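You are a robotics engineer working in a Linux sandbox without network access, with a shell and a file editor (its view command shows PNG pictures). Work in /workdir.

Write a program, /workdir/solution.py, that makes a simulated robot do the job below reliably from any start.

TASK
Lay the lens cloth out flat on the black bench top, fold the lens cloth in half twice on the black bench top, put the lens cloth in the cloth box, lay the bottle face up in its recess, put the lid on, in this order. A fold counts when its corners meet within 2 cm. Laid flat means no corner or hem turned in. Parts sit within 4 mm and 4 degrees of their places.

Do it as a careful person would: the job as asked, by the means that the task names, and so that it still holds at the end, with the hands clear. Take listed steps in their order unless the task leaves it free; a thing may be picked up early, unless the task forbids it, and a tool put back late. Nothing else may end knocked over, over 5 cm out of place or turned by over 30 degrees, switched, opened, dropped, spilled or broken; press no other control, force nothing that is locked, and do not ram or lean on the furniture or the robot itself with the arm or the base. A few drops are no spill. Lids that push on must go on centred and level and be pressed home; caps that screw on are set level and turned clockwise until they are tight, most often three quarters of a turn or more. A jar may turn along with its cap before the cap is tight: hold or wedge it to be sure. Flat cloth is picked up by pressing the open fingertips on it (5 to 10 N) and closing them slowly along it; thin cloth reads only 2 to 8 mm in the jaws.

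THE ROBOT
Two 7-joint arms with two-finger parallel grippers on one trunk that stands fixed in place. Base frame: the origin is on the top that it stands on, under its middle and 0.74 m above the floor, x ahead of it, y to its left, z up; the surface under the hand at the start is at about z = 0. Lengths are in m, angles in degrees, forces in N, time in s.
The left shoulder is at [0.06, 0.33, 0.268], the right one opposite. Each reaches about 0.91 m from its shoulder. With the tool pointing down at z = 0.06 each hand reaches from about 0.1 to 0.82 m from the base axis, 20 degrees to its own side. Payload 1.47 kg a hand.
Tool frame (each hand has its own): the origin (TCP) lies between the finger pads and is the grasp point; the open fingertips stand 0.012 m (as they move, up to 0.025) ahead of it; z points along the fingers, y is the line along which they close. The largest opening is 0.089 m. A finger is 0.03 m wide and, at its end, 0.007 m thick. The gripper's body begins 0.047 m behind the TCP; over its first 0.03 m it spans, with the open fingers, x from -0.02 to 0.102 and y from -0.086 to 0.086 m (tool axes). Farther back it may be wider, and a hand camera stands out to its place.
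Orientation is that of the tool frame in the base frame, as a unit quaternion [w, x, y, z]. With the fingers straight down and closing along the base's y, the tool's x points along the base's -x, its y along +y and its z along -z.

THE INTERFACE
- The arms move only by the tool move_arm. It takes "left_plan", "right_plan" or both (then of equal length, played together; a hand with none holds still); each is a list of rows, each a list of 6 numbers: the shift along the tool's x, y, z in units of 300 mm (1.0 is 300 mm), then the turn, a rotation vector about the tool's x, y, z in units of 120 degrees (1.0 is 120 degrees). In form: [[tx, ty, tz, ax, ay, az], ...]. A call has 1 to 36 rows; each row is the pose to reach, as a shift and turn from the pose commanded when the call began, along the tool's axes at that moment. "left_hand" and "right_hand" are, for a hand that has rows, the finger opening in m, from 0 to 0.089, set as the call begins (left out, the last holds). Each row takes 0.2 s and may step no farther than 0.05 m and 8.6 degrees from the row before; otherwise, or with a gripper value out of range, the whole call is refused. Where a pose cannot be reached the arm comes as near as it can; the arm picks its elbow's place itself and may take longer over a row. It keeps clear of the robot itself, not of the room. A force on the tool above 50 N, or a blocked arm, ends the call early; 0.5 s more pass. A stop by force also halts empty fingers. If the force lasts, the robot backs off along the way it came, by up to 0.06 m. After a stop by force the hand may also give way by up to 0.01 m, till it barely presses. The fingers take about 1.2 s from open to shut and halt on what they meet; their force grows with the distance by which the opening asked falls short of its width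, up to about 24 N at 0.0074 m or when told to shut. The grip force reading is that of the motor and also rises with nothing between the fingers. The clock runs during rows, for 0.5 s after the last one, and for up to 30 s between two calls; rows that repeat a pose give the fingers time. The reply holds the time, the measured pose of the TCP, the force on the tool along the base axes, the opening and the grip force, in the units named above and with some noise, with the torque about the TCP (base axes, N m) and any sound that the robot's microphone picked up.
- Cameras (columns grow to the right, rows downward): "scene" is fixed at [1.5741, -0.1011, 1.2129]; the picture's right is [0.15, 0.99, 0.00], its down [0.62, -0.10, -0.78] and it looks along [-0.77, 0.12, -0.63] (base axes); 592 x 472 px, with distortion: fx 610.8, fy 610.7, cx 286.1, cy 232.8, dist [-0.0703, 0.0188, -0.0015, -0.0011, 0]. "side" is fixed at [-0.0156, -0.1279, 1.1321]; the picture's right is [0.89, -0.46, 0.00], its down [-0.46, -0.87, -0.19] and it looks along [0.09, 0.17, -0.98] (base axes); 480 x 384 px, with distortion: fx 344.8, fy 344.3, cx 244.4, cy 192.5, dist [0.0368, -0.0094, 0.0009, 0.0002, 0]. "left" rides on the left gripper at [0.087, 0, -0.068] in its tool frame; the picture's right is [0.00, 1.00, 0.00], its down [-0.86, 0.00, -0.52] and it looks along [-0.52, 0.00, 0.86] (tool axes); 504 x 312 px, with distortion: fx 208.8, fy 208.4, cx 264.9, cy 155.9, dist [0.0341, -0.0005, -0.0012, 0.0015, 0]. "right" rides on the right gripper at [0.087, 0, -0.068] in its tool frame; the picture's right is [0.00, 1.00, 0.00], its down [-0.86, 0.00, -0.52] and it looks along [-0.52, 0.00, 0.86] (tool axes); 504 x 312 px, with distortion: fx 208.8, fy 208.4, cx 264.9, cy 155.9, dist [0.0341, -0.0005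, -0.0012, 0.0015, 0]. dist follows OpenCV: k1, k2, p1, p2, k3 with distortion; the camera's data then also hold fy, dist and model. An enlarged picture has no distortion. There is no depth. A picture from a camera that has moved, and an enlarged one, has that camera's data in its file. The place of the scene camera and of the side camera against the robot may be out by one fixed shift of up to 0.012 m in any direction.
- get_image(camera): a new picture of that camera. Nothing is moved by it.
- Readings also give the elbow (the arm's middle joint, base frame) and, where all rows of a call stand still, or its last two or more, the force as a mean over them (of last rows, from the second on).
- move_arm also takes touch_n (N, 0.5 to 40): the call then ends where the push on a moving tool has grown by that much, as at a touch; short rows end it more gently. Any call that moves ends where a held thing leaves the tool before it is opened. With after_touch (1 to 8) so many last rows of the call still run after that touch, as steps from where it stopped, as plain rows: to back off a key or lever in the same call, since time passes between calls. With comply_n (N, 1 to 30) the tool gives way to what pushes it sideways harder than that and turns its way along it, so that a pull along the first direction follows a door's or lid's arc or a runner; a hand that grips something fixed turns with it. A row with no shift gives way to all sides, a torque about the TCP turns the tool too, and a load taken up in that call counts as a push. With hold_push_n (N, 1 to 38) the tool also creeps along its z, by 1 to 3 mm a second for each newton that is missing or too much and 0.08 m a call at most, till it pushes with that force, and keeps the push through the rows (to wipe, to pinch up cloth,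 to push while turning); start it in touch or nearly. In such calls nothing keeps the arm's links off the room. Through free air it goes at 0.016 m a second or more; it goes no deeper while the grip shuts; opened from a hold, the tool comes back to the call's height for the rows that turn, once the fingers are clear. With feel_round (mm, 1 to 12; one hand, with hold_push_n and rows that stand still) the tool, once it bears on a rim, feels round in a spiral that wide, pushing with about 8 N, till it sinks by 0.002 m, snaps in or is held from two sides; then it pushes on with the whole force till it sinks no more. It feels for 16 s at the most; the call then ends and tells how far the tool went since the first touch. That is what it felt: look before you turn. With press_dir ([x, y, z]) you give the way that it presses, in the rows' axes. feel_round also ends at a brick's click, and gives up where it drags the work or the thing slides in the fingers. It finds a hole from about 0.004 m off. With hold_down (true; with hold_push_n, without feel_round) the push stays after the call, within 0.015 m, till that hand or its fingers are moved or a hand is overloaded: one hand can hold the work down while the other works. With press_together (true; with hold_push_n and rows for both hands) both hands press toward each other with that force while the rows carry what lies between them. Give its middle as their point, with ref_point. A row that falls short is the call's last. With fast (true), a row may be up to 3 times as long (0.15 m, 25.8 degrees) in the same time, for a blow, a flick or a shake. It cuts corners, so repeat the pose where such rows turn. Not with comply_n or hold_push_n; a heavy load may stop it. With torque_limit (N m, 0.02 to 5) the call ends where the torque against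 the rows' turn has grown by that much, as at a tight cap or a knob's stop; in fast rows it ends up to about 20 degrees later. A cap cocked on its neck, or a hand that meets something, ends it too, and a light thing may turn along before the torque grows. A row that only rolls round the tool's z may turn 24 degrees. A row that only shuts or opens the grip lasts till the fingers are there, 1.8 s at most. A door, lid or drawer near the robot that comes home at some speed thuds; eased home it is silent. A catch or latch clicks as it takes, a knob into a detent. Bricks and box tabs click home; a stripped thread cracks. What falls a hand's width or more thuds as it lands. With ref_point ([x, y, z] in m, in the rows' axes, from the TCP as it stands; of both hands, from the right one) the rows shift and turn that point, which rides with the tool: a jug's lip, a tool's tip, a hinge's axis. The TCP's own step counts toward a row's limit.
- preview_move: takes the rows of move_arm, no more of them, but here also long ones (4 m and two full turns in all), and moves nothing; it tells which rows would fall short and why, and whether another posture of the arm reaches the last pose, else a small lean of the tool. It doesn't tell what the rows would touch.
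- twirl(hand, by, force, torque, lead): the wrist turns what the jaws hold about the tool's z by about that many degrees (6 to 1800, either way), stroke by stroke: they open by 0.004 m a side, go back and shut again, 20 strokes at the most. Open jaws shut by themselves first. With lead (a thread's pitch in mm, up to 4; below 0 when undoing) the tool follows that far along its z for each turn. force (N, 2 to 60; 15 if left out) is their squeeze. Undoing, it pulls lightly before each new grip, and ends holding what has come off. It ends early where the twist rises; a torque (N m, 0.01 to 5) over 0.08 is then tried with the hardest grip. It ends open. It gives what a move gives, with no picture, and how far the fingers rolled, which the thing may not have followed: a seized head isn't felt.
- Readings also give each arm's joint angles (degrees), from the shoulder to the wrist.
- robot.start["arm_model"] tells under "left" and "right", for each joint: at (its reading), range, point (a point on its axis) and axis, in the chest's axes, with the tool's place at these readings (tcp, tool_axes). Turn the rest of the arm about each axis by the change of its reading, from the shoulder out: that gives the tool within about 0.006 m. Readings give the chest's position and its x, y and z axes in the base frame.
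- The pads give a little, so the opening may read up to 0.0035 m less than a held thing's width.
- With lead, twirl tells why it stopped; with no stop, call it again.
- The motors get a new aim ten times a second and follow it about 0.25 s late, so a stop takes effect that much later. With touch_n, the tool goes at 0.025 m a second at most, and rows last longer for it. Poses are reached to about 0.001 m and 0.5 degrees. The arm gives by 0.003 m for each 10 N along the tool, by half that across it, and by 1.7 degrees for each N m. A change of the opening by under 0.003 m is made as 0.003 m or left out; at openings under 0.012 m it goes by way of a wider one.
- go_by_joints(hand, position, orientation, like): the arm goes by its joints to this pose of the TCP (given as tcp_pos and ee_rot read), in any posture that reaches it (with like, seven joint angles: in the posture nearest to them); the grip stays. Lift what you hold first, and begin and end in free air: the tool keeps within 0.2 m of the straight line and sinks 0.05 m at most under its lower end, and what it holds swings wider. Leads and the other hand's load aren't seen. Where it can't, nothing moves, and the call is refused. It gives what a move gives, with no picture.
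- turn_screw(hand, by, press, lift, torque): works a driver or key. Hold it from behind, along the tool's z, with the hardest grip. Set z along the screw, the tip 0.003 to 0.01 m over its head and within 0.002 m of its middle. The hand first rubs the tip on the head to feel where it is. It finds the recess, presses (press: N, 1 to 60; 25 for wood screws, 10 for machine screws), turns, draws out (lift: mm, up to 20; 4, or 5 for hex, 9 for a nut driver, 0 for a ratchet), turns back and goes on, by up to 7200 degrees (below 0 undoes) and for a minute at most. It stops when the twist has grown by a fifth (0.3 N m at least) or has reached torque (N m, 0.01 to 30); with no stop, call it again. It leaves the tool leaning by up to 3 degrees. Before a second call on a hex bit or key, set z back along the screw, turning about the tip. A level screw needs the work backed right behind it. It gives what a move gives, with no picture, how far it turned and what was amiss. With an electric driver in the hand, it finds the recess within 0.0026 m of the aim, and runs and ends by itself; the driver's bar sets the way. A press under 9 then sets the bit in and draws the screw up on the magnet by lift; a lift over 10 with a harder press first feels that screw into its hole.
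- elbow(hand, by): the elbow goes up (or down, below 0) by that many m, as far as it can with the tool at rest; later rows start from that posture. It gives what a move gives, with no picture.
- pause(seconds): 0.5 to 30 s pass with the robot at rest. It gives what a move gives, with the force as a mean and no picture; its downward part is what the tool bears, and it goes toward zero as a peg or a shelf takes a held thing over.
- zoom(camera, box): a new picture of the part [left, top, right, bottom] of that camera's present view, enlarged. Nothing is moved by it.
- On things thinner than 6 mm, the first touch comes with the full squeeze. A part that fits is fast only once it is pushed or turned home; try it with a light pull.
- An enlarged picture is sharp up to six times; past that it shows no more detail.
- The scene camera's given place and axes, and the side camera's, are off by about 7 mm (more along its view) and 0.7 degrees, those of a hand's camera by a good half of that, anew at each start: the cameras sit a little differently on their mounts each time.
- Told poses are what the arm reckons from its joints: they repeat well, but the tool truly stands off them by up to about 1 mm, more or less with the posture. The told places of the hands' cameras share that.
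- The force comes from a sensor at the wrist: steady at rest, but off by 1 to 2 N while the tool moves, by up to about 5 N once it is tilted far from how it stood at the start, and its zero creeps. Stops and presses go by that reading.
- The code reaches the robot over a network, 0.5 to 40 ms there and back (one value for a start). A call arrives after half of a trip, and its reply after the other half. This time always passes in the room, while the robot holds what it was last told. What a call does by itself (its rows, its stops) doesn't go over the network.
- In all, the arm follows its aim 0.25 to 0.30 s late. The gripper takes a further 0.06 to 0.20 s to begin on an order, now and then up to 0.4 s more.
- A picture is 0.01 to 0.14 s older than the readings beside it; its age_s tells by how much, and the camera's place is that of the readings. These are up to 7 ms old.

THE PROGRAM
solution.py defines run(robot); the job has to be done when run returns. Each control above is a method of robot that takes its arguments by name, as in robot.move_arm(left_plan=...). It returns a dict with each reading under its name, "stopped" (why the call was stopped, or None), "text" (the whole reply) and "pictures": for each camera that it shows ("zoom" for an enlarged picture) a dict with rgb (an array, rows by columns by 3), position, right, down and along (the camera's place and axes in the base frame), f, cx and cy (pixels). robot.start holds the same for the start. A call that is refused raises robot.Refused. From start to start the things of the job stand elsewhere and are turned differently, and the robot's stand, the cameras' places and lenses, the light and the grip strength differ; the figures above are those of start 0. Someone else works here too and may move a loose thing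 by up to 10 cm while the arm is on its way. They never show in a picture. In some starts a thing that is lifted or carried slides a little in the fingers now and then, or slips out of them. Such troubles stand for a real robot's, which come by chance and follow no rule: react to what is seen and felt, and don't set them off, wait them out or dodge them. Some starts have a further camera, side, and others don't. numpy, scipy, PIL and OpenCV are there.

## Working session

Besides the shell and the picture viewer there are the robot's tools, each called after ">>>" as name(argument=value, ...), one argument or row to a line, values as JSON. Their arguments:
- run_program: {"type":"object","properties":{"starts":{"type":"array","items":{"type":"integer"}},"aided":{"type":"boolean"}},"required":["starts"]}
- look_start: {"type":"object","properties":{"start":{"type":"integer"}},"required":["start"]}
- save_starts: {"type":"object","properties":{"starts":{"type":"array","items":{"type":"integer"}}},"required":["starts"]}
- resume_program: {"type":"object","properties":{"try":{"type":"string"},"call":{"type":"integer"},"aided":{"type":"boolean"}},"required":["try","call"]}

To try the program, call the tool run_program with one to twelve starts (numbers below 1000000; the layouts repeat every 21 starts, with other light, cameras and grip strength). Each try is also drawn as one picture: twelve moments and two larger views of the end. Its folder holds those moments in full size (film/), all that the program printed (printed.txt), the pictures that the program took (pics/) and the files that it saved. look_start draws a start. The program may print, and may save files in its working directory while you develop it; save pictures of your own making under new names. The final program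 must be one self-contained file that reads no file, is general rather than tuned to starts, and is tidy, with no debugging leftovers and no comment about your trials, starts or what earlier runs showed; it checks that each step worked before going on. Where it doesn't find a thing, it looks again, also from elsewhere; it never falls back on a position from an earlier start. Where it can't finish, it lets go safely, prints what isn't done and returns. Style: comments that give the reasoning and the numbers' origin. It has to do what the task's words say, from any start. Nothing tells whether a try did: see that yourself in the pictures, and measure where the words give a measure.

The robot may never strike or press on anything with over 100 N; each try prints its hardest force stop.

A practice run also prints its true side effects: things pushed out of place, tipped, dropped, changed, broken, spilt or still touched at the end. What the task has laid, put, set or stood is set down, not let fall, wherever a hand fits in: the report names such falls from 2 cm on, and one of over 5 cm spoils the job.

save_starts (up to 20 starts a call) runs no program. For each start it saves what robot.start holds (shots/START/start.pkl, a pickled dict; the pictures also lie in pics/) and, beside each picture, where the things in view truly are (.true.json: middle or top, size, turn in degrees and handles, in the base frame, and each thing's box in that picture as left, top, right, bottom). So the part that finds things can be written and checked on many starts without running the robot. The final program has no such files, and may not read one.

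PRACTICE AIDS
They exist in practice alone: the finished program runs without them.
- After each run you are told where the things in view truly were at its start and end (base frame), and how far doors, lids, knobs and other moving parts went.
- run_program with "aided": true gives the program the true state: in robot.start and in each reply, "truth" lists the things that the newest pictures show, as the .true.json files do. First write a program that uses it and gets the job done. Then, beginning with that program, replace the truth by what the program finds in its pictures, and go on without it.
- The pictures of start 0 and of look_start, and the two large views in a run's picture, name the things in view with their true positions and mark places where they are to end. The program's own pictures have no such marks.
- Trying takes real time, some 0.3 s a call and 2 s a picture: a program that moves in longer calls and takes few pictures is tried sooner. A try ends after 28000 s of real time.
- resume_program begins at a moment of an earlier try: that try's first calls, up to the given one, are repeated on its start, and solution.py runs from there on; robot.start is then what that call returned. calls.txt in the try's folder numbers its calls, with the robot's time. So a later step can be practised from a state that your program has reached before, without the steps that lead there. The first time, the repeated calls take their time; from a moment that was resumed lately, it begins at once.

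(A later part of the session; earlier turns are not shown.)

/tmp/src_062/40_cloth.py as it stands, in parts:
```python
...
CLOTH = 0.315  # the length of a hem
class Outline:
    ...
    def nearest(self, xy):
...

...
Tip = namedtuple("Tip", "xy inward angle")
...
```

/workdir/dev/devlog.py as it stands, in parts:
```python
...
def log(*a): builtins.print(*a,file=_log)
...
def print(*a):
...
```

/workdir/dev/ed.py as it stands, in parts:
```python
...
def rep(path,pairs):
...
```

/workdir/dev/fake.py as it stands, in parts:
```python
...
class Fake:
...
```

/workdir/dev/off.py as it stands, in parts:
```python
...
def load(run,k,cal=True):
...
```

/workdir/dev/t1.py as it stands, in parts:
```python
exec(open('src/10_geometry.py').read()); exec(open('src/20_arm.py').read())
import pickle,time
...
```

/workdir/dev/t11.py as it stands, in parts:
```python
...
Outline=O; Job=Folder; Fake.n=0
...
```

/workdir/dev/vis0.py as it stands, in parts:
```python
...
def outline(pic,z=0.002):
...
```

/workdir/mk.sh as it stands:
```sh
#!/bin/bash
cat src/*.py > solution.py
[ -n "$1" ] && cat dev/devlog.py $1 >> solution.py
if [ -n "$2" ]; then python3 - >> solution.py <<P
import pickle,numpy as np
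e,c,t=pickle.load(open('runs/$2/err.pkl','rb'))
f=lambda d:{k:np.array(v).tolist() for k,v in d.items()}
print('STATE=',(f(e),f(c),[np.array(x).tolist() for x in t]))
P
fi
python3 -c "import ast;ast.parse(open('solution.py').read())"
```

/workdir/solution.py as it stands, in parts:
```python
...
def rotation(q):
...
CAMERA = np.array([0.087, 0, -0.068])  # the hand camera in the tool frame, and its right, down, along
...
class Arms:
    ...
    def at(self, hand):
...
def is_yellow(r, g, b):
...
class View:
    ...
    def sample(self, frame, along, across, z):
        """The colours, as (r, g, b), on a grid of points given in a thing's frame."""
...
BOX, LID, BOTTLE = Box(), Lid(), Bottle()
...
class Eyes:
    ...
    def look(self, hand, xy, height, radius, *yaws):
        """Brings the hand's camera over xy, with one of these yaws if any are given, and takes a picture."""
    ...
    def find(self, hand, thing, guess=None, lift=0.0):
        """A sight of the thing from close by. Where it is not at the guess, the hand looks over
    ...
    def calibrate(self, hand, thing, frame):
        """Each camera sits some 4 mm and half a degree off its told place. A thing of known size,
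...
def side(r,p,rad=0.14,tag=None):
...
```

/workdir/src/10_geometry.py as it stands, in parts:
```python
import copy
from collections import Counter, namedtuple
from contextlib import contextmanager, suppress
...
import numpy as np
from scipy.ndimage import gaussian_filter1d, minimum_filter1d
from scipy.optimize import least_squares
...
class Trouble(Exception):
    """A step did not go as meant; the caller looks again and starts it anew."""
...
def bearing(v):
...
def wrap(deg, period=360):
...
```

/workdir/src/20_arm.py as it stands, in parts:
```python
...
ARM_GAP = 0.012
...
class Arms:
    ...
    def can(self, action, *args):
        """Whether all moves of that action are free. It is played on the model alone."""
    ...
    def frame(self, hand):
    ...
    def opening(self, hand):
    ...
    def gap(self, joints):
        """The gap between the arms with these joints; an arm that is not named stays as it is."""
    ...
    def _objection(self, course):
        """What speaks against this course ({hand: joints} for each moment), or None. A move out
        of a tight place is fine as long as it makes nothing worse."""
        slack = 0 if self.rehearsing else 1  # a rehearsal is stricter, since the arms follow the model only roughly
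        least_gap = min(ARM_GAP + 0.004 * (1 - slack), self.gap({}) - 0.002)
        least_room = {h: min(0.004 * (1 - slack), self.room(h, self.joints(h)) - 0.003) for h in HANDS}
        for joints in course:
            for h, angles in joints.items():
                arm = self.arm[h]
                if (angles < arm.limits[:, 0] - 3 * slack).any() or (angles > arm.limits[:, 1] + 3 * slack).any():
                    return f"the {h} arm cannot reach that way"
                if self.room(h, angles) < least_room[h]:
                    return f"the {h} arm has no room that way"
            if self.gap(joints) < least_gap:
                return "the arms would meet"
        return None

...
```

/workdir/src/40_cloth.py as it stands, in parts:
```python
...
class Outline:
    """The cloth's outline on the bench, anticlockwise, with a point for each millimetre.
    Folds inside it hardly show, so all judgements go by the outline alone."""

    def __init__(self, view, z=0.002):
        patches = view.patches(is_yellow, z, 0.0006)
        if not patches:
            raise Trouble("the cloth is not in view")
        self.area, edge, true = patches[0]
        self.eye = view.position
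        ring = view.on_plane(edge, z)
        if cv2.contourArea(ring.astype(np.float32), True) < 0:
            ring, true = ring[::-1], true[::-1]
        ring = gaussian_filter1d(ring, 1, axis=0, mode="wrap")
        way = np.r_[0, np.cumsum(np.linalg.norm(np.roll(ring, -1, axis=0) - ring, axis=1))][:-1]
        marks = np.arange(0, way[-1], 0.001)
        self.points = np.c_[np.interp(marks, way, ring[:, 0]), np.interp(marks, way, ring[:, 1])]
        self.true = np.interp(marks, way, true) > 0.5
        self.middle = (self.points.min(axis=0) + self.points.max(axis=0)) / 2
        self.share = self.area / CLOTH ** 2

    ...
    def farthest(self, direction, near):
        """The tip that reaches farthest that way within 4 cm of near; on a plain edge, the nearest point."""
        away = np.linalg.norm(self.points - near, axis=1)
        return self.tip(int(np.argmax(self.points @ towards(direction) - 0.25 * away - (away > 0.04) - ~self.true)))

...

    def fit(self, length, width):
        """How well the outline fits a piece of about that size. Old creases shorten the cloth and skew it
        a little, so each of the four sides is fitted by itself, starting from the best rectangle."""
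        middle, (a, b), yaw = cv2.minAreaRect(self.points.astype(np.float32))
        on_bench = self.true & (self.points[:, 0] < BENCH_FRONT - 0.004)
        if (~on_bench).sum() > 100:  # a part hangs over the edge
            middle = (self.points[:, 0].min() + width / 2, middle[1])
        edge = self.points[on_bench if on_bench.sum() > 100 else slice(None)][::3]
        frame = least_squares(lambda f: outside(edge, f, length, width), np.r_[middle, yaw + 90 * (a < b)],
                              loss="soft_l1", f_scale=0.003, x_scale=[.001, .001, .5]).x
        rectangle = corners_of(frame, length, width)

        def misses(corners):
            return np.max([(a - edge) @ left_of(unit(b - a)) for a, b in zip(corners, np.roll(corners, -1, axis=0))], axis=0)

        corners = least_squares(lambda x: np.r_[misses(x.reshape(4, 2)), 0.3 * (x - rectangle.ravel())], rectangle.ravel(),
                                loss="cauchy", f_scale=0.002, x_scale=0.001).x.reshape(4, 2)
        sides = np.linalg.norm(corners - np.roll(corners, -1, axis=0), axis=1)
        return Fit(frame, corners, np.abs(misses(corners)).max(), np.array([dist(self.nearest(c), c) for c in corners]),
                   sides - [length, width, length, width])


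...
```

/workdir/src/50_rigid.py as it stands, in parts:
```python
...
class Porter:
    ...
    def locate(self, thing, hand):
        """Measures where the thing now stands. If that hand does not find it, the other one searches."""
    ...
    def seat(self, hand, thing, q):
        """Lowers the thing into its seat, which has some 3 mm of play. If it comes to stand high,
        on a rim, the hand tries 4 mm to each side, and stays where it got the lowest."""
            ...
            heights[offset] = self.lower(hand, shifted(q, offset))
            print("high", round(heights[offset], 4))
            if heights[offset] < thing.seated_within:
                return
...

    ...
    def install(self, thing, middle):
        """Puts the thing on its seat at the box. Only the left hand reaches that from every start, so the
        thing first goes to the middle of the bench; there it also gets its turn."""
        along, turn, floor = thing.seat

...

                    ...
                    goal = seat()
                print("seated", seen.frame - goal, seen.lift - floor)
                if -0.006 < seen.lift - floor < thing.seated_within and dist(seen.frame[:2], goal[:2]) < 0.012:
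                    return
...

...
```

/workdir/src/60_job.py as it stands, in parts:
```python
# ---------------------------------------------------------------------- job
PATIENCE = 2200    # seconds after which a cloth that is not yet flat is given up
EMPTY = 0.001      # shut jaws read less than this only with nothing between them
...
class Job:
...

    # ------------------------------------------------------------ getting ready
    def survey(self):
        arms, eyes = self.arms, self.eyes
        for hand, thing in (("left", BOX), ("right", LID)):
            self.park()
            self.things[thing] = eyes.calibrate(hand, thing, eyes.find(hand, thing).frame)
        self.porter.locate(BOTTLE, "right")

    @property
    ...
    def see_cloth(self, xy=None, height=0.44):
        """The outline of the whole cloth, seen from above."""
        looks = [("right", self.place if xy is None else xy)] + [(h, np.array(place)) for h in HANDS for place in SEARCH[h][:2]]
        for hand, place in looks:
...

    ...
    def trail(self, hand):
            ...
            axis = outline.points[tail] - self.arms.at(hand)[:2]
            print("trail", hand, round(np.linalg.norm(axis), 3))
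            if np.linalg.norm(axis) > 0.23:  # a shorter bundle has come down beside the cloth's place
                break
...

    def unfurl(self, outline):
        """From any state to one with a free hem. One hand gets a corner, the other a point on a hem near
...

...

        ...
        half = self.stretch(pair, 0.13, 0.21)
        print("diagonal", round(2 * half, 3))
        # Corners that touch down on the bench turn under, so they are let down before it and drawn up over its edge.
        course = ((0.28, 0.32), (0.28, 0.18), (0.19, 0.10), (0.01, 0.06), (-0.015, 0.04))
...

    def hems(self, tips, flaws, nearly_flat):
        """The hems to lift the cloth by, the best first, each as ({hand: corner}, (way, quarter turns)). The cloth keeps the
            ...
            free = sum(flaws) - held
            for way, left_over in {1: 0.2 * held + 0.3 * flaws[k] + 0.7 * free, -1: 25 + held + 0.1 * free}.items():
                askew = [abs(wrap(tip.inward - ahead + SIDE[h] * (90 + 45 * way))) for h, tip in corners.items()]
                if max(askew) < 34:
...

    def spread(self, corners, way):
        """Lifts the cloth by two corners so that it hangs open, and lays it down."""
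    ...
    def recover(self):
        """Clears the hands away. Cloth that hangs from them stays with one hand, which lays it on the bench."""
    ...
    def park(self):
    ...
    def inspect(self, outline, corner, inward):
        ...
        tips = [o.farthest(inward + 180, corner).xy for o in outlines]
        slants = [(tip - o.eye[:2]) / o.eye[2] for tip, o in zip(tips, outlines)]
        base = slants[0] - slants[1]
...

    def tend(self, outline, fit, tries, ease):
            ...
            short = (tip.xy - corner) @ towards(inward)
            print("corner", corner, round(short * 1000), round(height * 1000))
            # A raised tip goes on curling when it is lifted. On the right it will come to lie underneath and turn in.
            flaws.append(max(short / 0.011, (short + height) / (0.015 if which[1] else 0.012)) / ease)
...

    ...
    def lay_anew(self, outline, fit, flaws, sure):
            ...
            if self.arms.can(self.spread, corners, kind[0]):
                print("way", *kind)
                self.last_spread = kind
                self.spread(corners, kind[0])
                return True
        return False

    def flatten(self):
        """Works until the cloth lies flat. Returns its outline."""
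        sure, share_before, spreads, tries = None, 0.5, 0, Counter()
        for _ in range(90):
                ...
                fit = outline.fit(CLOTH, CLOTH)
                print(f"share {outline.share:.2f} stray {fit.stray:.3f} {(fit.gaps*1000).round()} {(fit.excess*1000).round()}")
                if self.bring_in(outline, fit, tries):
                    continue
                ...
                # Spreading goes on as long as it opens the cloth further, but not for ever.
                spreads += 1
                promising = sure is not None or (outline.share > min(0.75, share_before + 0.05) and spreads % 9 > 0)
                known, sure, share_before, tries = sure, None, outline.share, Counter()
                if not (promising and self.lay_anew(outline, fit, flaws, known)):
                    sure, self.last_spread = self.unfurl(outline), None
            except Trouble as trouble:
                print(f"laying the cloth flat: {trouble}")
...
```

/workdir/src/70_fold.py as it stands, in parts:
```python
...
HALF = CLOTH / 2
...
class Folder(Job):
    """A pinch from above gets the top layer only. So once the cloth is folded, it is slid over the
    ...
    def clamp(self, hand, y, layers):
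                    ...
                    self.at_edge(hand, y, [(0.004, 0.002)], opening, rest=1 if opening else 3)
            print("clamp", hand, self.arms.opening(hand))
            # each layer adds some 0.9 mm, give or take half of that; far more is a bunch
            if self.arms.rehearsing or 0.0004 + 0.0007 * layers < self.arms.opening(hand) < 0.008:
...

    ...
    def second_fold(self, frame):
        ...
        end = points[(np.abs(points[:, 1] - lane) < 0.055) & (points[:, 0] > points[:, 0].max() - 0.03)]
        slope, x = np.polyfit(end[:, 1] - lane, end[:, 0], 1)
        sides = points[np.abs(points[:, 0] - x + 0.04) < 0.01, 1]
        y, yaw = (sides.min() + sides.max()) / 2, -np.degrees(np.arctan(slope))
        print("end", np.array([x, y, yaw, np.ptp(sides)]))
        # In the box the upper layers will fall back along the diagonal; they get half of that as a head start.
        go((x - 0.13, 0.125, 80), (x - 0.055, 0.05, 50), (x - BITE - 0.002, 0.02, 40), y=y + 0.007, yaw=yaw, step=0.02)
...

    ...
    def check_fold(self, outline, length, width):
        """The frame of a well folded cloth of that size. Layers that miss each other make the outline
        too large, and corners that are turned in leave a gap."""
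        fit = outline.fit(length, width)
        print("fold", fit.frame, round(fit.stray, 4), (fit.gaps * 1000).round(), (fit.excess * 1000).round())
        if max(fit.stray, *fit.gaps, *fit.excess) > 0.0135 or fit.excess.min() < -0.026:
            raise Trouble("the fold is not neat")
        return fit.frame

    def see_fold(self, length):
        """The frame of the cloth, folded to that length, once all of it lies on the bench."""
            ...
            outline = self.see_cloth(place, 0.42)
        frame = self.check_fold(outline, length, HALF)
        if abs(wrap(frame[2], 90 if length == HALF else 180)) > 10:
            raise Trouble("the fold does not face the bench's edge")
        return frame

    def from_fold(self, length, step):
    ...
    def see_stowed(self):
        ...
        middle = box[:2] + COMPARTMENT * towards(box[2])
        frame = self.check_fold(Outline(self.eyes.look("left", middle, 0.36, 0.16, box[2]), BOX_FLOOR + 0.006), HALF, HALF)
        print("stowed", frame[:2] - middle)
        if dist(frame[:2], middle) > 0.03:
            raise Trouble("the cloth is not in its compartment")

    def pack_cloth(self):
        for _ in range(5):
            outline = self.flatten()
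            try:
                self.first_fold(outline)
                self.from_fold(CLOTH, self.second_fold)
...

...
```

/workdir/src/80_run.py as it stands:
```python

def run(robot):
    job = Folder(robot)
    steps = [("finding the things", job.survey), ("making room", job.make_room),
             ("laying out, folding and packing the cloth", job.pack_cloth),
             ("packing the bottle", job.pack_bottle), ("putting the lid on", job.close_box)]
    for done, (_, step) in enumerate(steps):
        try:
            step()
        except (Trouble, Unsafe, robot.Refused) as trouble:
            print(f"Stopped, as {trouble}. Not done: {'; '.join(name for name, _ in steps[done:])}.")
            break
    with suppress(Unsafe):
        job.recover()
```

```bash
cd /workdir; cat > dev/t79.py <<'E'
import re,glob,numpy as np
for d in sorted(glob.glob('runs/06[567]_start*')+glob.glob('runs/073_start*')):
    L=open(d+'/log.txt').read()
    for m in re.finditer(r'BEGIN (second_fold|stow)',L):
        rest=L[m.end():]; q=re.search(r'PRINT TRUE miss (\S+)\n(\[\[.*?\]\])',rest,re.S)
        if not q or 'BEGIN first_fold' in rest[:q.start()]: continue
        c=np.array(re.sub(r'[\[\]]',' ',q.group(2)).split(),float).reshape(4,3)*1000
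        D=np.linalg.norm(c[:,None]-c[None],axis=2).max(); Dxy=np.linalg.norm(c[:,None,:2]-c[None,:,:2],axis=2).max()
        if D>100: continue
        c[:,:2]-=c[:,:2].mean(0)
        print(d[5:].ljust(13),m.group(1)[:4],'%2.0f %2.0f'%(D,Dxy),' '.join('(%3.0f %3.0f %2.0f)'%tuple(p) for p in c[np.argsort(c[:,2])]), '*' if D>17 else '')
E
python3 dev/t79.py
```

```text
065_start79   seco 14  6 (  2   0  1) (  0  -2  3) ( -4   2 13) (  1  -1 14) 
065_start79   stow 13  8 (  2   5  5) (  2  -2  6) (  2  -2 14) ( -4  -0 15) 
065_start80   seco  9  8 (  2  -1  1) ( -2  -2  3) (  4  -0  4) ( -3   4  7) 
065_start80   stow  9  9 (  1   3  5) ( -2  -3  7) (  5  -2  8) ( -3   1 12) 
065_start81   seco 31 25 (  6   3  1) (  3  -3  4) (  6   7 15) (-15  -7 21) *
065_start81   stow 35 29 (  4   9  5) (  4  -1  8) (  8   3 16) (-16 -11 24) *
065_start82   seco 19 14 (  5   2  1) ( -5  -8 13) (  4  -1 15) ( -4   6 15) *
065_start82   stow 16 15 (  1   7  5) (  6  -7 11) ( -1  -1 14) ( -6   0 14) 
065_start84   seco 11  9 (  1  -6  1) ( -3   0  1) ( -1   2  3) (  3   4  7) 
065_start84   stow 10  9 ( -2   5  5) (  2  -4  6) ( -2  -0  8) (  2  -0 12) 
065_start88   seco 13  9 (  2  -4  1) ( -2  -2  4) (  4   4  6) ( -3   2 11) 
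065_start88   stow 16 10 (  4  -0  5) ( -0  -0  9) (  3   3 14) ( -6  -2 17) 
065_start89   seco 24 21 ( -6   2  1) ( 10 -10  3) ( -5   0 10) (  0   8 16) *
065_start89   stow 24 24 ( -7   7  7) ( 12  -8  8) ( -5  -1 15) ( -1   3 19) *
066_start100  seco 16 13 (  4  -2  3) (  0  -5  4) (  2   1  9) ( -7   5 12) 
066_start100  stow 15 11 (  2  -5  8) (  4   3  8) (  2  -1 15) ( -8   2 17) 
066_start101  seco 14  9 (  1   3  2) ( -3  -1  5) ( -2   2 13) (  5  -3 14) 
066_start101  stow 18 13 (  3   8  5) ( -3   0  9) ( -2  -4 18) (  3  -4 19) *
066_start90   seco 11 11 (  0  -3  1) ( -2  -5  3) (  4   2  4) ( -2   6  4) 
066_start90   stow  8  8 (  2   0  5) ( -2  -4  7) (  4   0  8) ( -4   2 10) 
066_start91   seco 11 11 (  3  -5  1) ( -5  -2  2) (  3   1  3) ( -1   5  4) 
066_start91   stow 12 11 ( -4   6  6) (  2  -2  6) (  4  -2 10) ( -1  -1 11) 
066_start92   seco 12 11 (  1  -1  1) ( -1  -5  3) (  2   1  4) ( -3   6  8) 
066_start92   stow 12 10 (  2   3  5) (  1  -6  7) (  2  -1 11) ( -4   3 13) 
066_start96   seco  8  6 ( -2  -2  1) (  1  -3  3) (  2   1  5) ( -0   3  7) 
066_start96   stow 13  7 (  0   4  5) (  0  -1 11) (  2  -0 13) ( -2  -2 16) 
066_start99   seco 11 10 (  2  -2  2) ( -1   0  4) (  4   3  9) ( -5  -1 10) 
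066_start99   stow 22 20 (  6   6  6) (  2  -2  7) (-10  -4 15) (  2   0 15) *
067_start102  seco 14 13 (  4  -0  1) ( -5  -4  4) (  7   0  9) ( -6   4 10) 
067_start102  stow 20 17 (  7   6  5) ( -3  -1  7) (  6  -3 13) ( -9  -1 15) *
067_start103  seco 16 11 ( -3  -2  1) (  2  -4  6) (  2  -0 13) ( -0   6 15) 
067_start103  stow 14  8 ( -2   4  5) (  2  -3 10) (  2  -2 17) ( -2   1 18) 
067_start105  seco 24 16 (  6   4  1) (  2  -2  7) ( -4   6 14) ( -4  -8 19) *
067_start105  stow 23 18 (  4   8  8) (  0   3 15) ( -6  -2 19) (  2 -10 22) *
067_start106  seco 10  9 ( -3  -4  2) (  1  -2  5) (  2   4  8) (  1   2 10) 
067_start106  stow  9  4 ( -1   2  8) (  2  -0 10) (  1   2 14) ( -1  -2 16) 
067_start107  seco 34 33 (  4 -20  3) ( -0   4  5) ( -2   3  7) ( -2  12 13) *
067_start107  stow 35 34 (  4 -23  7) (  4  10  9) ( -1   2 10) ( -6  10 15) *
067_start108  seco  9  9 ( -1  -2  1) (  3  -4  3) ( -1   2  3) ( -0   4  5) 
067_start108  stow 11  8 (  2   6  5) (  2  -2 11) ( -2  -2 12) ( -2  -2 13) 
067_start109  seco 11  9 ( -4  -0  1) ( -2  -2  2) (  2  -2  4) (  4   5  8) 
067_start109  stow 15  5 ( -1   4  5) ( -1  -0  7) (  1  -2  8) (  0  -2 19) 
067_start113  seco 14 14 (  0   0  1) ( -6  -4  3) (  7   0  4) ( -1   4  7) 
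067_start113  stow 13 12 (  2   5  5) ( -4  -3  7) (  6  -2  9) ( -6   1 13) 
073_start114  seco 14 12 (  2  -4  1) ( -4  -2  2) (  6   2  3) ( -4   6  8) 
073_start114  stow 14 11 (  4   1  5) ( -2  -1  7) (  5  -0  9) ( -6   1 15) 
073_start115  seco 13 13 (  3  -6  1) ( -4   2  4) (  7   4  5) ( -6   0  7) 
073_start115  stow 20 18 (  7   2  5) (  5  -0 10) ( -1   4 10) (-10  -5 12) *
073_start117  seco 34 34 (  6   4  1) ( 11   5  1) (  1   4  2) (-18 -12  6) *
073_start117  stow 36 36 (  8   8  5) (  3   4  7) ( 10   2  7) (-21 -13 10) *
073_start118  seco 22 16 (  0  -7  1) (  4   5  6) (  0  -5  8) ( -6   8 16) *
073_start118  stow 21 13 (  3  -1  5) (  3  -4 12) (  3   2 14) ( -8   3 22) *
073_start119  seco 17 14 ( -4   2  1) (  5  -9  3) ( -4   2  3) (  3   5 13) *
073_start119  stow 19 16 ( -4   2  1) (  6 -10  2) ( -4   2  3) (  2   5 14) *
073_start119  stow 26 25 (  5  -9  6) ( -6  14 10) ( -4  -1 12) (  5  -4 20) *
073_start120  seco 13 11 (  3  -3  1) (  3   2  3) ( -3  -3  3) ( -4   5  8) 
073_start120  stow 12 11 ( -0   4  5) ( -0   0  9) (  6  -2 12) ( -5  -3 14) 
073_start121  seco  9  9 ( -1  -2  5) (  3  -4  7) ( -2   4  7) (  0   4  9) 
073_start121  stow  9  9 ( -4   3  9) (  3  -2 12) ( -0   1 12) (  2  -2 13) 
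073_start122  seco 10 10 (  2  -2  1) (  0  -4  5) (  2   0  7) ( -4   5  7) 
073_start122  stow 10  9 ( -2   4  5) (  1  -2  8) (  3  -2 10) ( -3   0 12) 
073_start123  seco 10 10 ( -4  -1  1) (  3  -6  2) ( -0   2  4) (  2   4  5) 
073_start123  stow 12 10 ( -1   7  5) (  3  -2  6) (  0  -2 10) ( -2  -3 12) 
073_start124  seco 11 10 ( -1  -5  1) ( -2  -3  3) (  3   3  3) (  1   5  6) 
073_start124  stow 10  4 (  1  -0  5) ( -1  -2  7) (  2   0  8) ( -2   2 14) 
```

```bash
cd /workdir; cp -r src bak/src_074pre; cat dev/ed.py; cat > /tmp/e1.py <<'E'
exec(open('dev/ed.py').read())
rep('src/10_geometry.py',[
("import copy\n",'''"""Lays the lens cloth flat, folds it twice, and packs it, the bottle and the lid into and on to the cloth box.

The hands' cameras do all the seeing. Each step is checked by a new picture or by the fingers' readings;
one that has not worked raises Trouble, and is begun again from what is then seen.
Lengths are in m, angles in degrees and forces in N, all in the base frame.
"""
import copy
'''),
("from scipy.ndimage import gaussian_filter1d, minimum_filter1d","from scipy.ndimage import gaussian_filter, gaussian_filter1d, minimum_filter, minimum_filter1d"),
])
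rep('src/20_arm.py',[
("least_gap = min(ARM_GAP + 0.004 * (1 - slack), self.gap({}) - 0.002)","least_gap = min(ARM_GAP + 0.004 - 0.009 * slack, self.gap({}) - 0.002)"),
])
rep('src/40_cloth.py',[
("Folds inside it hardly show, so all judgements go by the outline alone.","Folds inside it hardly show, so nearly all judgements go by the outline alone."),
("        self.eye = view.position\n","        self.view = view\n"),
(" - (away > 0.04) - ~self.true)))"," - (away > 0.04))))"),
("    def fit(self, length, width):",'''    def tucked(self, corner, inward):
        """Whether the top layer is turned in at that corner while the one below fills the outline. Its fold then
        shows as a sharp line across the corner, whereas a harmless wave is shaded softly."""
        for turn in range(-30, 31, 10):
            colours = self.view.sample(np.r_[corner, inward + turn], np.arange(45) / 1000, np.arange(-25, 25) / 1000, 0.003)
            lines = gaussian_filter(np.log(colours.sum(axis=0) + 1), (1.5, 5), order=(2, 0), truncate=6)
            inside = minimum_filter(is_yellow(*colours), (15, 27), mode="constant")  # clear of the outline's own edge
            if np.abs(lines * inside).max() > 0.011:  # as from a step of a tenth in brightness within 1.5 mm
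                return True
        return False

    def fit(self, length, width):'''),
])
rep('src/50_rigid.py',[
('            print("high", round(heights[offset], 4))\n',''),
('                print("seated", seen.frame - goal, seen.lift - floor)\n',''),
("Only the left hand reaches that from every start, so the\n        thing first goes","Only the left hand is sure to reach that, so the\n        thing first goes"),
])
rep('src/60_job.py',[
("PATIENCE = 2200 ","PATIENCE = 2400 "),
('''        arms, eyes = self.arms, self.eyes
        for hand, thing in (("left", BOX), ("right", LID)):
            self.park()
            self.things[thing] = eyes.calibrate(hand, thing, eyes.find(hand, thing).frame)
        self.porter.locate(BOTTLE, "right")
''','''        """Finds the rigid things, and calibrates each hand's camera on the one at its side."""
        for hand, thing in (("left", BOX), ("right", LID)):
            for tries_left in (3, 2, 1, 0):  # the thing may be moved between the views
                try:
                    self.park()
                    self.things[thing] = self.eyes.calibrate(hand, thing, self.eyes.find(hand, thing).frame)
                    break
                except Trouble as trouble:
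                    if not tries_left:
                        raise
                    print(f"measuring the {thing.name}: {trouble}")
        self.porter.locate(BOTTLE, "right")
'''),
('''        """The outline of the whole cloth, seen from above."""
        looks = [("right", self.place if xy is None else xy)] +''','''        """The outline of the whole cloth, seen from above. The camera aims a little short of the cloth's
        place, so that the fingers do not hide the near corners."""
        looks = [("right", self.place - [0.015, 0] if xy is None else xy)] +'''),
('''            print("trail", hand, round(np.linalg.norm(axis), 3))\n''',''),
('''        print("diagonal", round(2 * half, 3))\n''',''),
('''            for way, left_over in {1: 0.2 * held + 0.3 * flaws[k] + 0.7 * free, -1: 25 + held + 0.1 * free}.items():
''','''            # What is left of the flaws; one that stays free should at least come round to where it can be held next.
            stays = abs(ahead) < 45 and max(flaws) > max(flaws[i], flaws[k], 15)
            left_overs = {1: 0.2 * held + 0.3 * min(flaws[k], 15) + 0.9 * free + 15 * stays, -1: 35 + held + 0.1 * free}
            for way, left_over in left_overs.items():
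'''),
('''tip - o.eye[:2]) / o.eye[2] for''','''tip - o.view.position[:2]) / o.view.position[2] for'''),
('''            print("corner", corner, round(short * 1000), round(height * 1000))\n''',''),
('''                print("way", *kind)
                self.last_spread = kind
                self.spread(corners, kind[0])
''','''                self.last_spread = kind
                self.spread(corners, kind[0])
                if nearly_flat and kind[1]:  # the cloth has turned, so the same way would hold other corners
                    self.last_spread = None
'''),
("sure, share_before, spreads, tries = None, 0.5, 0, Counter()","sure, share_before, spreads, in_a_row, tries = None, 0.5, 0, 0, Counter()"),
('''                print(f"share {outline.share:.2f} stray {fit.stray:.3f} {(fit.gaps*1000).round()} {(fit.excess*1000).round()}")\n''',''),
('''                spreads += 1
                promising = sure is not None or (outline.share > min(0.75, share_before + 0.05) and spreads % 9 > 0)
''','''                self.report(f"the cloth is {outline.share:.0%} open, with a corner {max(flaws) * 11:.0f} mm out")
                spreads, in_a_row = spreads + 1, in_a_row + 1
                promising = sure is not None or (outline.share > min(0.75, share_before + 0.05) and in_a_row < 9)
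'''),
('''                    sure, self.last_spread = self.unfurl(outline), None
''','''                    sure, self.last_spread, in_a_row = self.unfurl(outline), None, 0
'''),
('''    # ------------------------------------------------------------ getting ready
''','''    def report(self, text):
        print(f"{self.arms.now['time']:.0f} s: {text}")

    # ------------------------------------------------------------ getting ready
'''),
])
rep('src/70_fold.py',[
('''            print("clamp", hand, self.arms.opening(hand))\n''',''),
('''        slope, x = np.polyfit(end[:, 1] - lane, end[:, 0], 1)
''','''        if len(end) < 60:  # half of what a straight end gives
            raise Trouble("the cloth's end is not where it should trail")
        slope, x = np.polyfit(end[:, 1] - lane, end[:, 0], 1)
'''),
('''        y, yaw = (sides.min()''','''        if len(sides) < 20:
            raise Trouble("the cloth's sides are hidden")
        y, yaw = (sides.min()'''),
('''        print("end", np.array([x, y, yaw, np.ptp(sides)]))\n''',''),
('''"""The frame of a well folded cloth of that size.''','''"""The fit of a well folded cloth of that size.'''),
('''        print("fold", fit.frame, round(fit.stray, 4), (fit.gaps * 1000).round(), (fit.excess * 1000).round())
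        if max(fit.stray, *fit.gaps, *fit.excess) > 0.0135 or fit.excess.min() < -0.026:
            raise Trouble("the fold is not neat")
        return fit.frame
''','''        flaw = max(fit.stray, *fit.gaps, *fit.excess, *(-fit.excess - 0.0125))  # each crease takes up some length
        if flaw > 0.0135:  # along both sides at once, that makes the 2 cm that are allowed
            raise Trouble(f"the fold's outline is {flaw * 1000:.0f} mm out")
        return fit
'''),
('''        frame = self.check_fold(outline, length, HALF)
        if abs(wrap(frame[2], 90 if length == HALF else 180)) > 10:
            raise Trouble("the fold does not face the bench's edge")
        return frame
''','''        frame, corners = self.check_fold(outline, length, HALF)[:2]
        askew = wrap(frame[2], 90 if length == HALF else 180)
        if abs(askew) > 10:
            raise Trouble("the fold does not face the bench's edge")
        loose = corners[corners[:, 1] > frame[1]] if length == CLOTH else []
        if any(outline.tucked(corner, askew - 90 - 45 * np.sign(corner[0] - frame[0])) for corner in loose):
            raise Trouble("a corner of the top layer is turned in")
        self.report(f"the cloth is folded {'once' if length == CLOTH else 'twice'}")
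        return frame
'''),
('''BOX_FLOOR + 0.006), HALF, HALF)
        print("stowed", frame[:2] - middle)
''','''BOX_FLOOR + 0.006), HALF, HALF).frame
'''),
('''            outline = self.flatten()
''','''            outline = self.flatten()
            self.report("the cloth lies flat")
'''),
])
open('src/80_run.py','w').write('''
def run(robot):
    job = Folder(robot)
    steps = [("finding the things", job.survey), ("making room", job.make_room),
             ("laying out, folding and packing the cloth", job.pack_cloth),
             ("packing the bottle", job.pack_bottle), ("putting the lid on", job.close_box)]
    for done, (name, step) in enumerate(steps):
        try:
            step()
        except Exception as fault:  # whatever it is, the hands must still let go safely
            print(f"Stopped: {fault}. Not done: {'; '.join(name for name, _ in steps[done:])}.")
            break
        job.report(f"done with {name}")
    with suppress(Unsafe, robot.Refused):
        job.recover()
''')
E
python3 /tmp/e1.py && ./mk.sh && grep -n "print(" solution.py; tail -c 900 solution.py | head -12; python3 -m pyflakes solution.py 2>/dev/null | head
```

```text
def edit(p,pairs):
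    s=open(p).read()
    for a,b,new in pairs:
        i=s.index(a); j=s.index(b,i) if b else i+len(a)
        s=s[:i]+new+s[j:]
    open(p,'w').write(s)
def rep(path,pairs):
    s=open(path).read()
    for a,b in pairs:
        assert s.count(a)==1,(path,a,s.count(a))
        s=s.replace(a,b)
    open(path,'w').write(s)
836:                print(f"looking for the {thing.name}: {trouble}")
982:                print(f"{searcher} hand: {trouble}")
1148:                print(f"moving the {thing.name}: {trouble}")
1181:                print(f"the {thing.name} is not in its seat")
1183:                print(f"placing the {thing.name}: {trouble}")
1216:        print(f"{self.arms.now['time']:.0f} s: {text}")
1230:                    print(f"measuring the {thing.name}: {trouble}")
1295:                print(f"looking for the cloth: {trouble}")
1436:                print(f"taking the cloth: {trouble}")
1655:                print(f"clearing the {hand} hand: {trouble}")
1787:                print(f"laying the cloth flat: {trouble}")
1994:                print(f"taking up the folded cloth: {trouble}")
2015:                print(f"folding the cloth: {trouble}")
2035:            print(f"Stopped: {fault}. Not done: {'; '.join(name for name, _ in steps[done:])}.")
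e("the cloth would not fold")

    def pack_bottle(self):
        self.porter.install(BOTTLE, self.place)
        del self.things[BOTTLE]

    def close_box(self):
        self.porter.install(LID, self.place - [0, 0.02])

def run(robot):
    job = Folder(robot)
    steps = [("finding the things", job.survey), ("making room", job.make_room),
```

```bash
cd /workdir; sed -i '1s/^$/\n/' src/80_run.py; ./mk.sh; cat > dev/t80.py <<'E'
exec(open('/workdir/dev/fake.py').read())
import re,builtins
J=Folder(Fake(verbose=False)); J.report=lambda t:None
D=pickle.load(open('tmp/ff.pkl','rb')); out=[]
for run,k,b,f,c,ok in D:
    v,t=load(run,b); J.place=np.array([0.3475,0]); J.see_cloth=lambda *a:Outline(v); J.draw=lambda *a:None
    try: J.see_fold(CLOTH)
    except Trouble as e: out.append((run,k,ok,str(e)))
for o in out: print(o)
n=[]
for d in sorted(glob.glob('runs/06[567]_start*')+glob.glob('runs/073_start*')):
    L=open(d+'/log.txt').read()
    for q in re.finditer(r'PRINT end \[ *(\S+) +(\S+)',L):
        k=int(re.findall(r'\[#(\d+) [^\]]*\] zoom',L[:q.start()])[-1]); points=Outline(load(d[5:],k)[0]).points; lane=float(q.group(2))
        end = points[(np.abs(points[:, 1] - lane) < 0.055) & (points[:, 0] > points[:, 0].max() - 0.03)]
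        x=float(q.group(1)); n.append((len(end),int((np.abs(points[:, 0] - x + 0.04) < 0.01).sum())))
print(np.min(n,0),np.max(n,0))
E
python3 dev/t80.py; python3 dev/t11.py; python3 dev/t37.py | grep -v "^[FN]" | cut -c1-400
```

```text
('063_start75', 0, False, "the fold's outline is 15 mm out")
('065_start81', 0, True, 'a corner of the top layer is turned in')
('065_start85', 0, False, "the fold's outline is 14 mm out")
('066_start93', 1, False, "the fold's outline is 23 mm out")
('066_start98', 0, False, "the fold's outline is 18 mm out")
('067_start111', 0, False, "the fold's outline is 23 mm out")
('073_start117', 0, True, 'a corner of the top layer is turned in')
('073_start119', 0, False, "the fold's outline is 24 mm out")
('073_start119', 1, False, "the fold's outline is 14 mm out")
[110  40] [111  41]
-0.17 bottle True
-0.17 lid True
-0.07 bottle True
-0.07 lid True
0.03 bottle True
0.03 lid True
0.08 bottle True
0.08 lid True
0.13 bottle True
0.13 lid True
0.18 bottle True
0.18 lid True
== -0.17
[(1, 0, 'ok'), (1, 90, 'ok'), (-1, -90, 'ok')]
== -0.07
[(1, 0, 'ok'), (1, 90, 'ok'), (1, -90, 'ok'), (-1, 0, 'ok'), (-1, -90, 'ok'), (-1, 90, 'ok')]
== 0.03
[(1, 0, 'ok'), (1, 90, 'ok'), (1, -90, 'ok'), (-1, 0, 'ok'), (-1, -90, 'ok'), (-1, 90, 'ok')]
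== 0.18
[(1, 0, 'ok'), (1, 90, 'ok'), (1, -90, 'ok'), (-1, 0, 'ok'), (-1, -90, 'ok'), (-1, 90, 'ok')]
```

```bash
cd /workdir; cat > dev/t81.py <<'E'
exec(open('/workdir/dev/fake.py').read())
import re,builtins
# which spread would now be chosen in saved nearly flat states
for d in sorted(glob.glob('runs/067_start*')+glob.glob('runs/073_start*')):
    L=open(d+'/log.txt').read()
    if not glob.glob(d+'/err.pkl'): continue
    th=pickle.load(open(d+'/err.pkl','rb'))[2]
    for q in re.finditer(r'PRINT way (\S+) (\S+)',L):
        m=list(re.finditer(r'STATE (\d+) .*\nPRINT share ([\d.]+)',L[:q.start()]))[-1]
        if float(m.group(2))<0.88: continue
        J=Folder(Fake(verbose=False)); J.things.update({BOX:th[0],LID:th[1],BOTTLE:th[2]}); J.place=th[3]; J.park()
        o=Outline(load(d[5:],int(m.group(1)))[0]); fit=o.fit(CLOTH,CLOTH); flaws=fit.gaps/0.011
        cs=re.findall(r'PRINT corner \[.*?\] (\S+) (\S+)',L[m.end():q.start()])
        if len(cs)==4: flaws=np.array([max(int(s)/11,(int(s)+int(h))/(15 if c[1]>fit.frame[1] else 12)) for (s,h),c in zip(cs,fit.corners)])
        names=[('F' if p[0]>fit.frame[0] else 'N')+('L' if p[1]>fit.frame[1] else 'R') for p in fit.corners]
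        tips=[Tip(o.nearest(c),bearing(fit.frame[:2]-c),90) for c in fit.corners]
        H=J.hems(tips,20*np.clip(flaws-0.7,0,2),True); res=[]
        for c,kind in H:
            ok=J.arms.can(J.spread,c,kind[0]); res.append('%d,%d%s'%(*kind,'' if ok else 'x'))
            if ok: break
        print(d[5:],' '.join('%s%.1f'%x for x in sorted(zip(names,flaws)) if x[1]>0.85),'was',q.group(1),q.group(2),'now',res)
E
time python3 dev/t81.py
```

```text
067_start104 NR3.7 was 1 1 now ['1,1']
067_start104 NR3.6 was 1 0 now ['1,1']
067_start104 NR3.8 was -1 -1 now ['1,1']
067_start104  was 1 0 now ['1,0']
067_start104 FL2.1 was 1 0 now ['1,0']
067_start105  was 1 0 now ['1,1']
067_start106  was 1 0 now ['1,-1']
067_start109 NR1.1 was 1 -1 now ['1,1']
067_start110 FR1.8 was 1 -1 now ['1,-1']
067_start110 FL1.4 was 1 0 now ['1,0']
067_start110 FL1.3 was 1 1 now ['1,0']
067_start110 FR1.4 was 1 0 now ['1,-1']
067_start110 FR1.3 was 1 -1 now ['1,-1']
067_start111 NL2.8 was 1 1 now ['1,1']
067_start111 FL2.1 NR1.1 was 1 1 now ['1,0']
067_start112 NR1.7 was -1 -1 now ['1,1']
067_start112 NR2.8 was 1 0 now ['1,1']
067_start112  was 1 1 now ['1,0']
067_start112 NR1.6 was -1 -1 now ['1,1']
067_start112  was 1 0 now ['1,0']
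067_start112  was 1 1 now ['1,0']
067_start112  was 1 0 now ['1,1']
067_start112  was 1 1 now ['1,1']
073_start115 NR2.0 was 1 0 now ['1,1']
073_start115 NR2.0 was 1 1 now ['1,1']
073_start115 NR1.8 was 1 0 now ['1,1']
073_start115 NR1.8 was 1 1 now ['1,1']
073_start115 NL2.3 was 1 0 now ['1,1']
073_start115 NL1.5 was 1 1 now ['1,1']
073_start116 FL5.4 was -1 0 now ['1,0']
073_start116 NR2.9 was 1 -1 now ['1,-1']
073_start116 NL0.9 was 1 -1 now ['1,0']
073_start117 NL0.9 was 1 -1 now ['1,0']
073_start117 NR3.1 was 1 0 now ['1,-1']
073_start117 NR3.5 was 1 1 now ['1,-1']
073_start117 NL3.1 was 1 0 now ['1,1']
073_start117 NL3.0 was 1 1 now ['1,1']
073_start119 FL1.0 NL1.0 NR3.6 was 1 1 now ['1,-1x', '1,1']
073_start120 NR1.2 was 1 0 now ['1,1']
073_start120 NR1.2 was 1 1 now ['1,0']
073_start121 NR4.0 was 1 1 now ['1,1']
073_start121 NR1.5 was 1 0 now ['1,-1']
real	0m24.153s
user	0m24.083s
sys	0m0.260s
```

```bash
cd /workdir; cat > dev/t82.py <<'E'
exec(open('/workdir/dev/fake.py').read())
for yb in (-0.17,-0.07,0.03,0.08,0.18):
  for dx in (0,0.015):
    J=Folder(Fake(verbose=False)); J.park(); A=J.arms; J.things[BOX]=np.array([0.305,yb+0.35,0]); J.place=np.array([0.3475,min(0.0,yb+0.245-0.1975)])
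    J.things[LID]=np.array([0.385,min(J.place[1]-0.345,J.lane-0.287),0]); A.rehearsing=True
    J.eyes.look('right',J.place-[dx,0],0.44,0.26,0); q=A.at('right'); print(yb,dx,q.round(3),(q[:3]+rotation(q).apply(CAMERA)).round(3))
E
python3 dev/t82.py; awk 'length>125' solution.py | wc -l
```

```text
-0.17 0 [ 0.394 -0.123  0.363  0.    -6.    -0.   ] [ 0.474 -0.123  0.44 ]
-0.17 0.015 [ 0.379 -0.123  0.363  0.    -6.    -0.   ] [ 0.459 -0.123  0.44 ]
-0.07 0 [  0.317  -0.023   0.348   0.    -18.     -0.   ] [ 0.378 -0.023  0.44 ]
-0.07 0.015 [  0.302  -0.023   0.348   0.    -18.     -0.   ] [ 0.363 -0.023  0.44 ]
0.03 0 [  0.317  -0.      0.348   0.    -18.     -0.   ] [ 0.378 -0.     0.44 ]
0.03 0.015 [  0.302  -0.      0.348   0.    -18.     -0.   ] [ 0.363 -0.     0.44 ]
0.08 0 [  0.317  -0.      0.348   0.    -18.     -0.   ] [ 0.378 -0.     0.44 ]
0.08 0.015 [  0.302  -0.      0.348   0.    -18.     -0.   ] [ 0.363 -0.     0.44 ]
0.18 0 [  0.317  -0.      0.348   0.    -18.     -0.   ] [ 0.378 -0.     0.44 ]
0.18 0.015 [  0.302  -0.      0.348   0.    -18.     -0.   ] [ 0.363 -0.     0.44 ]
22
```

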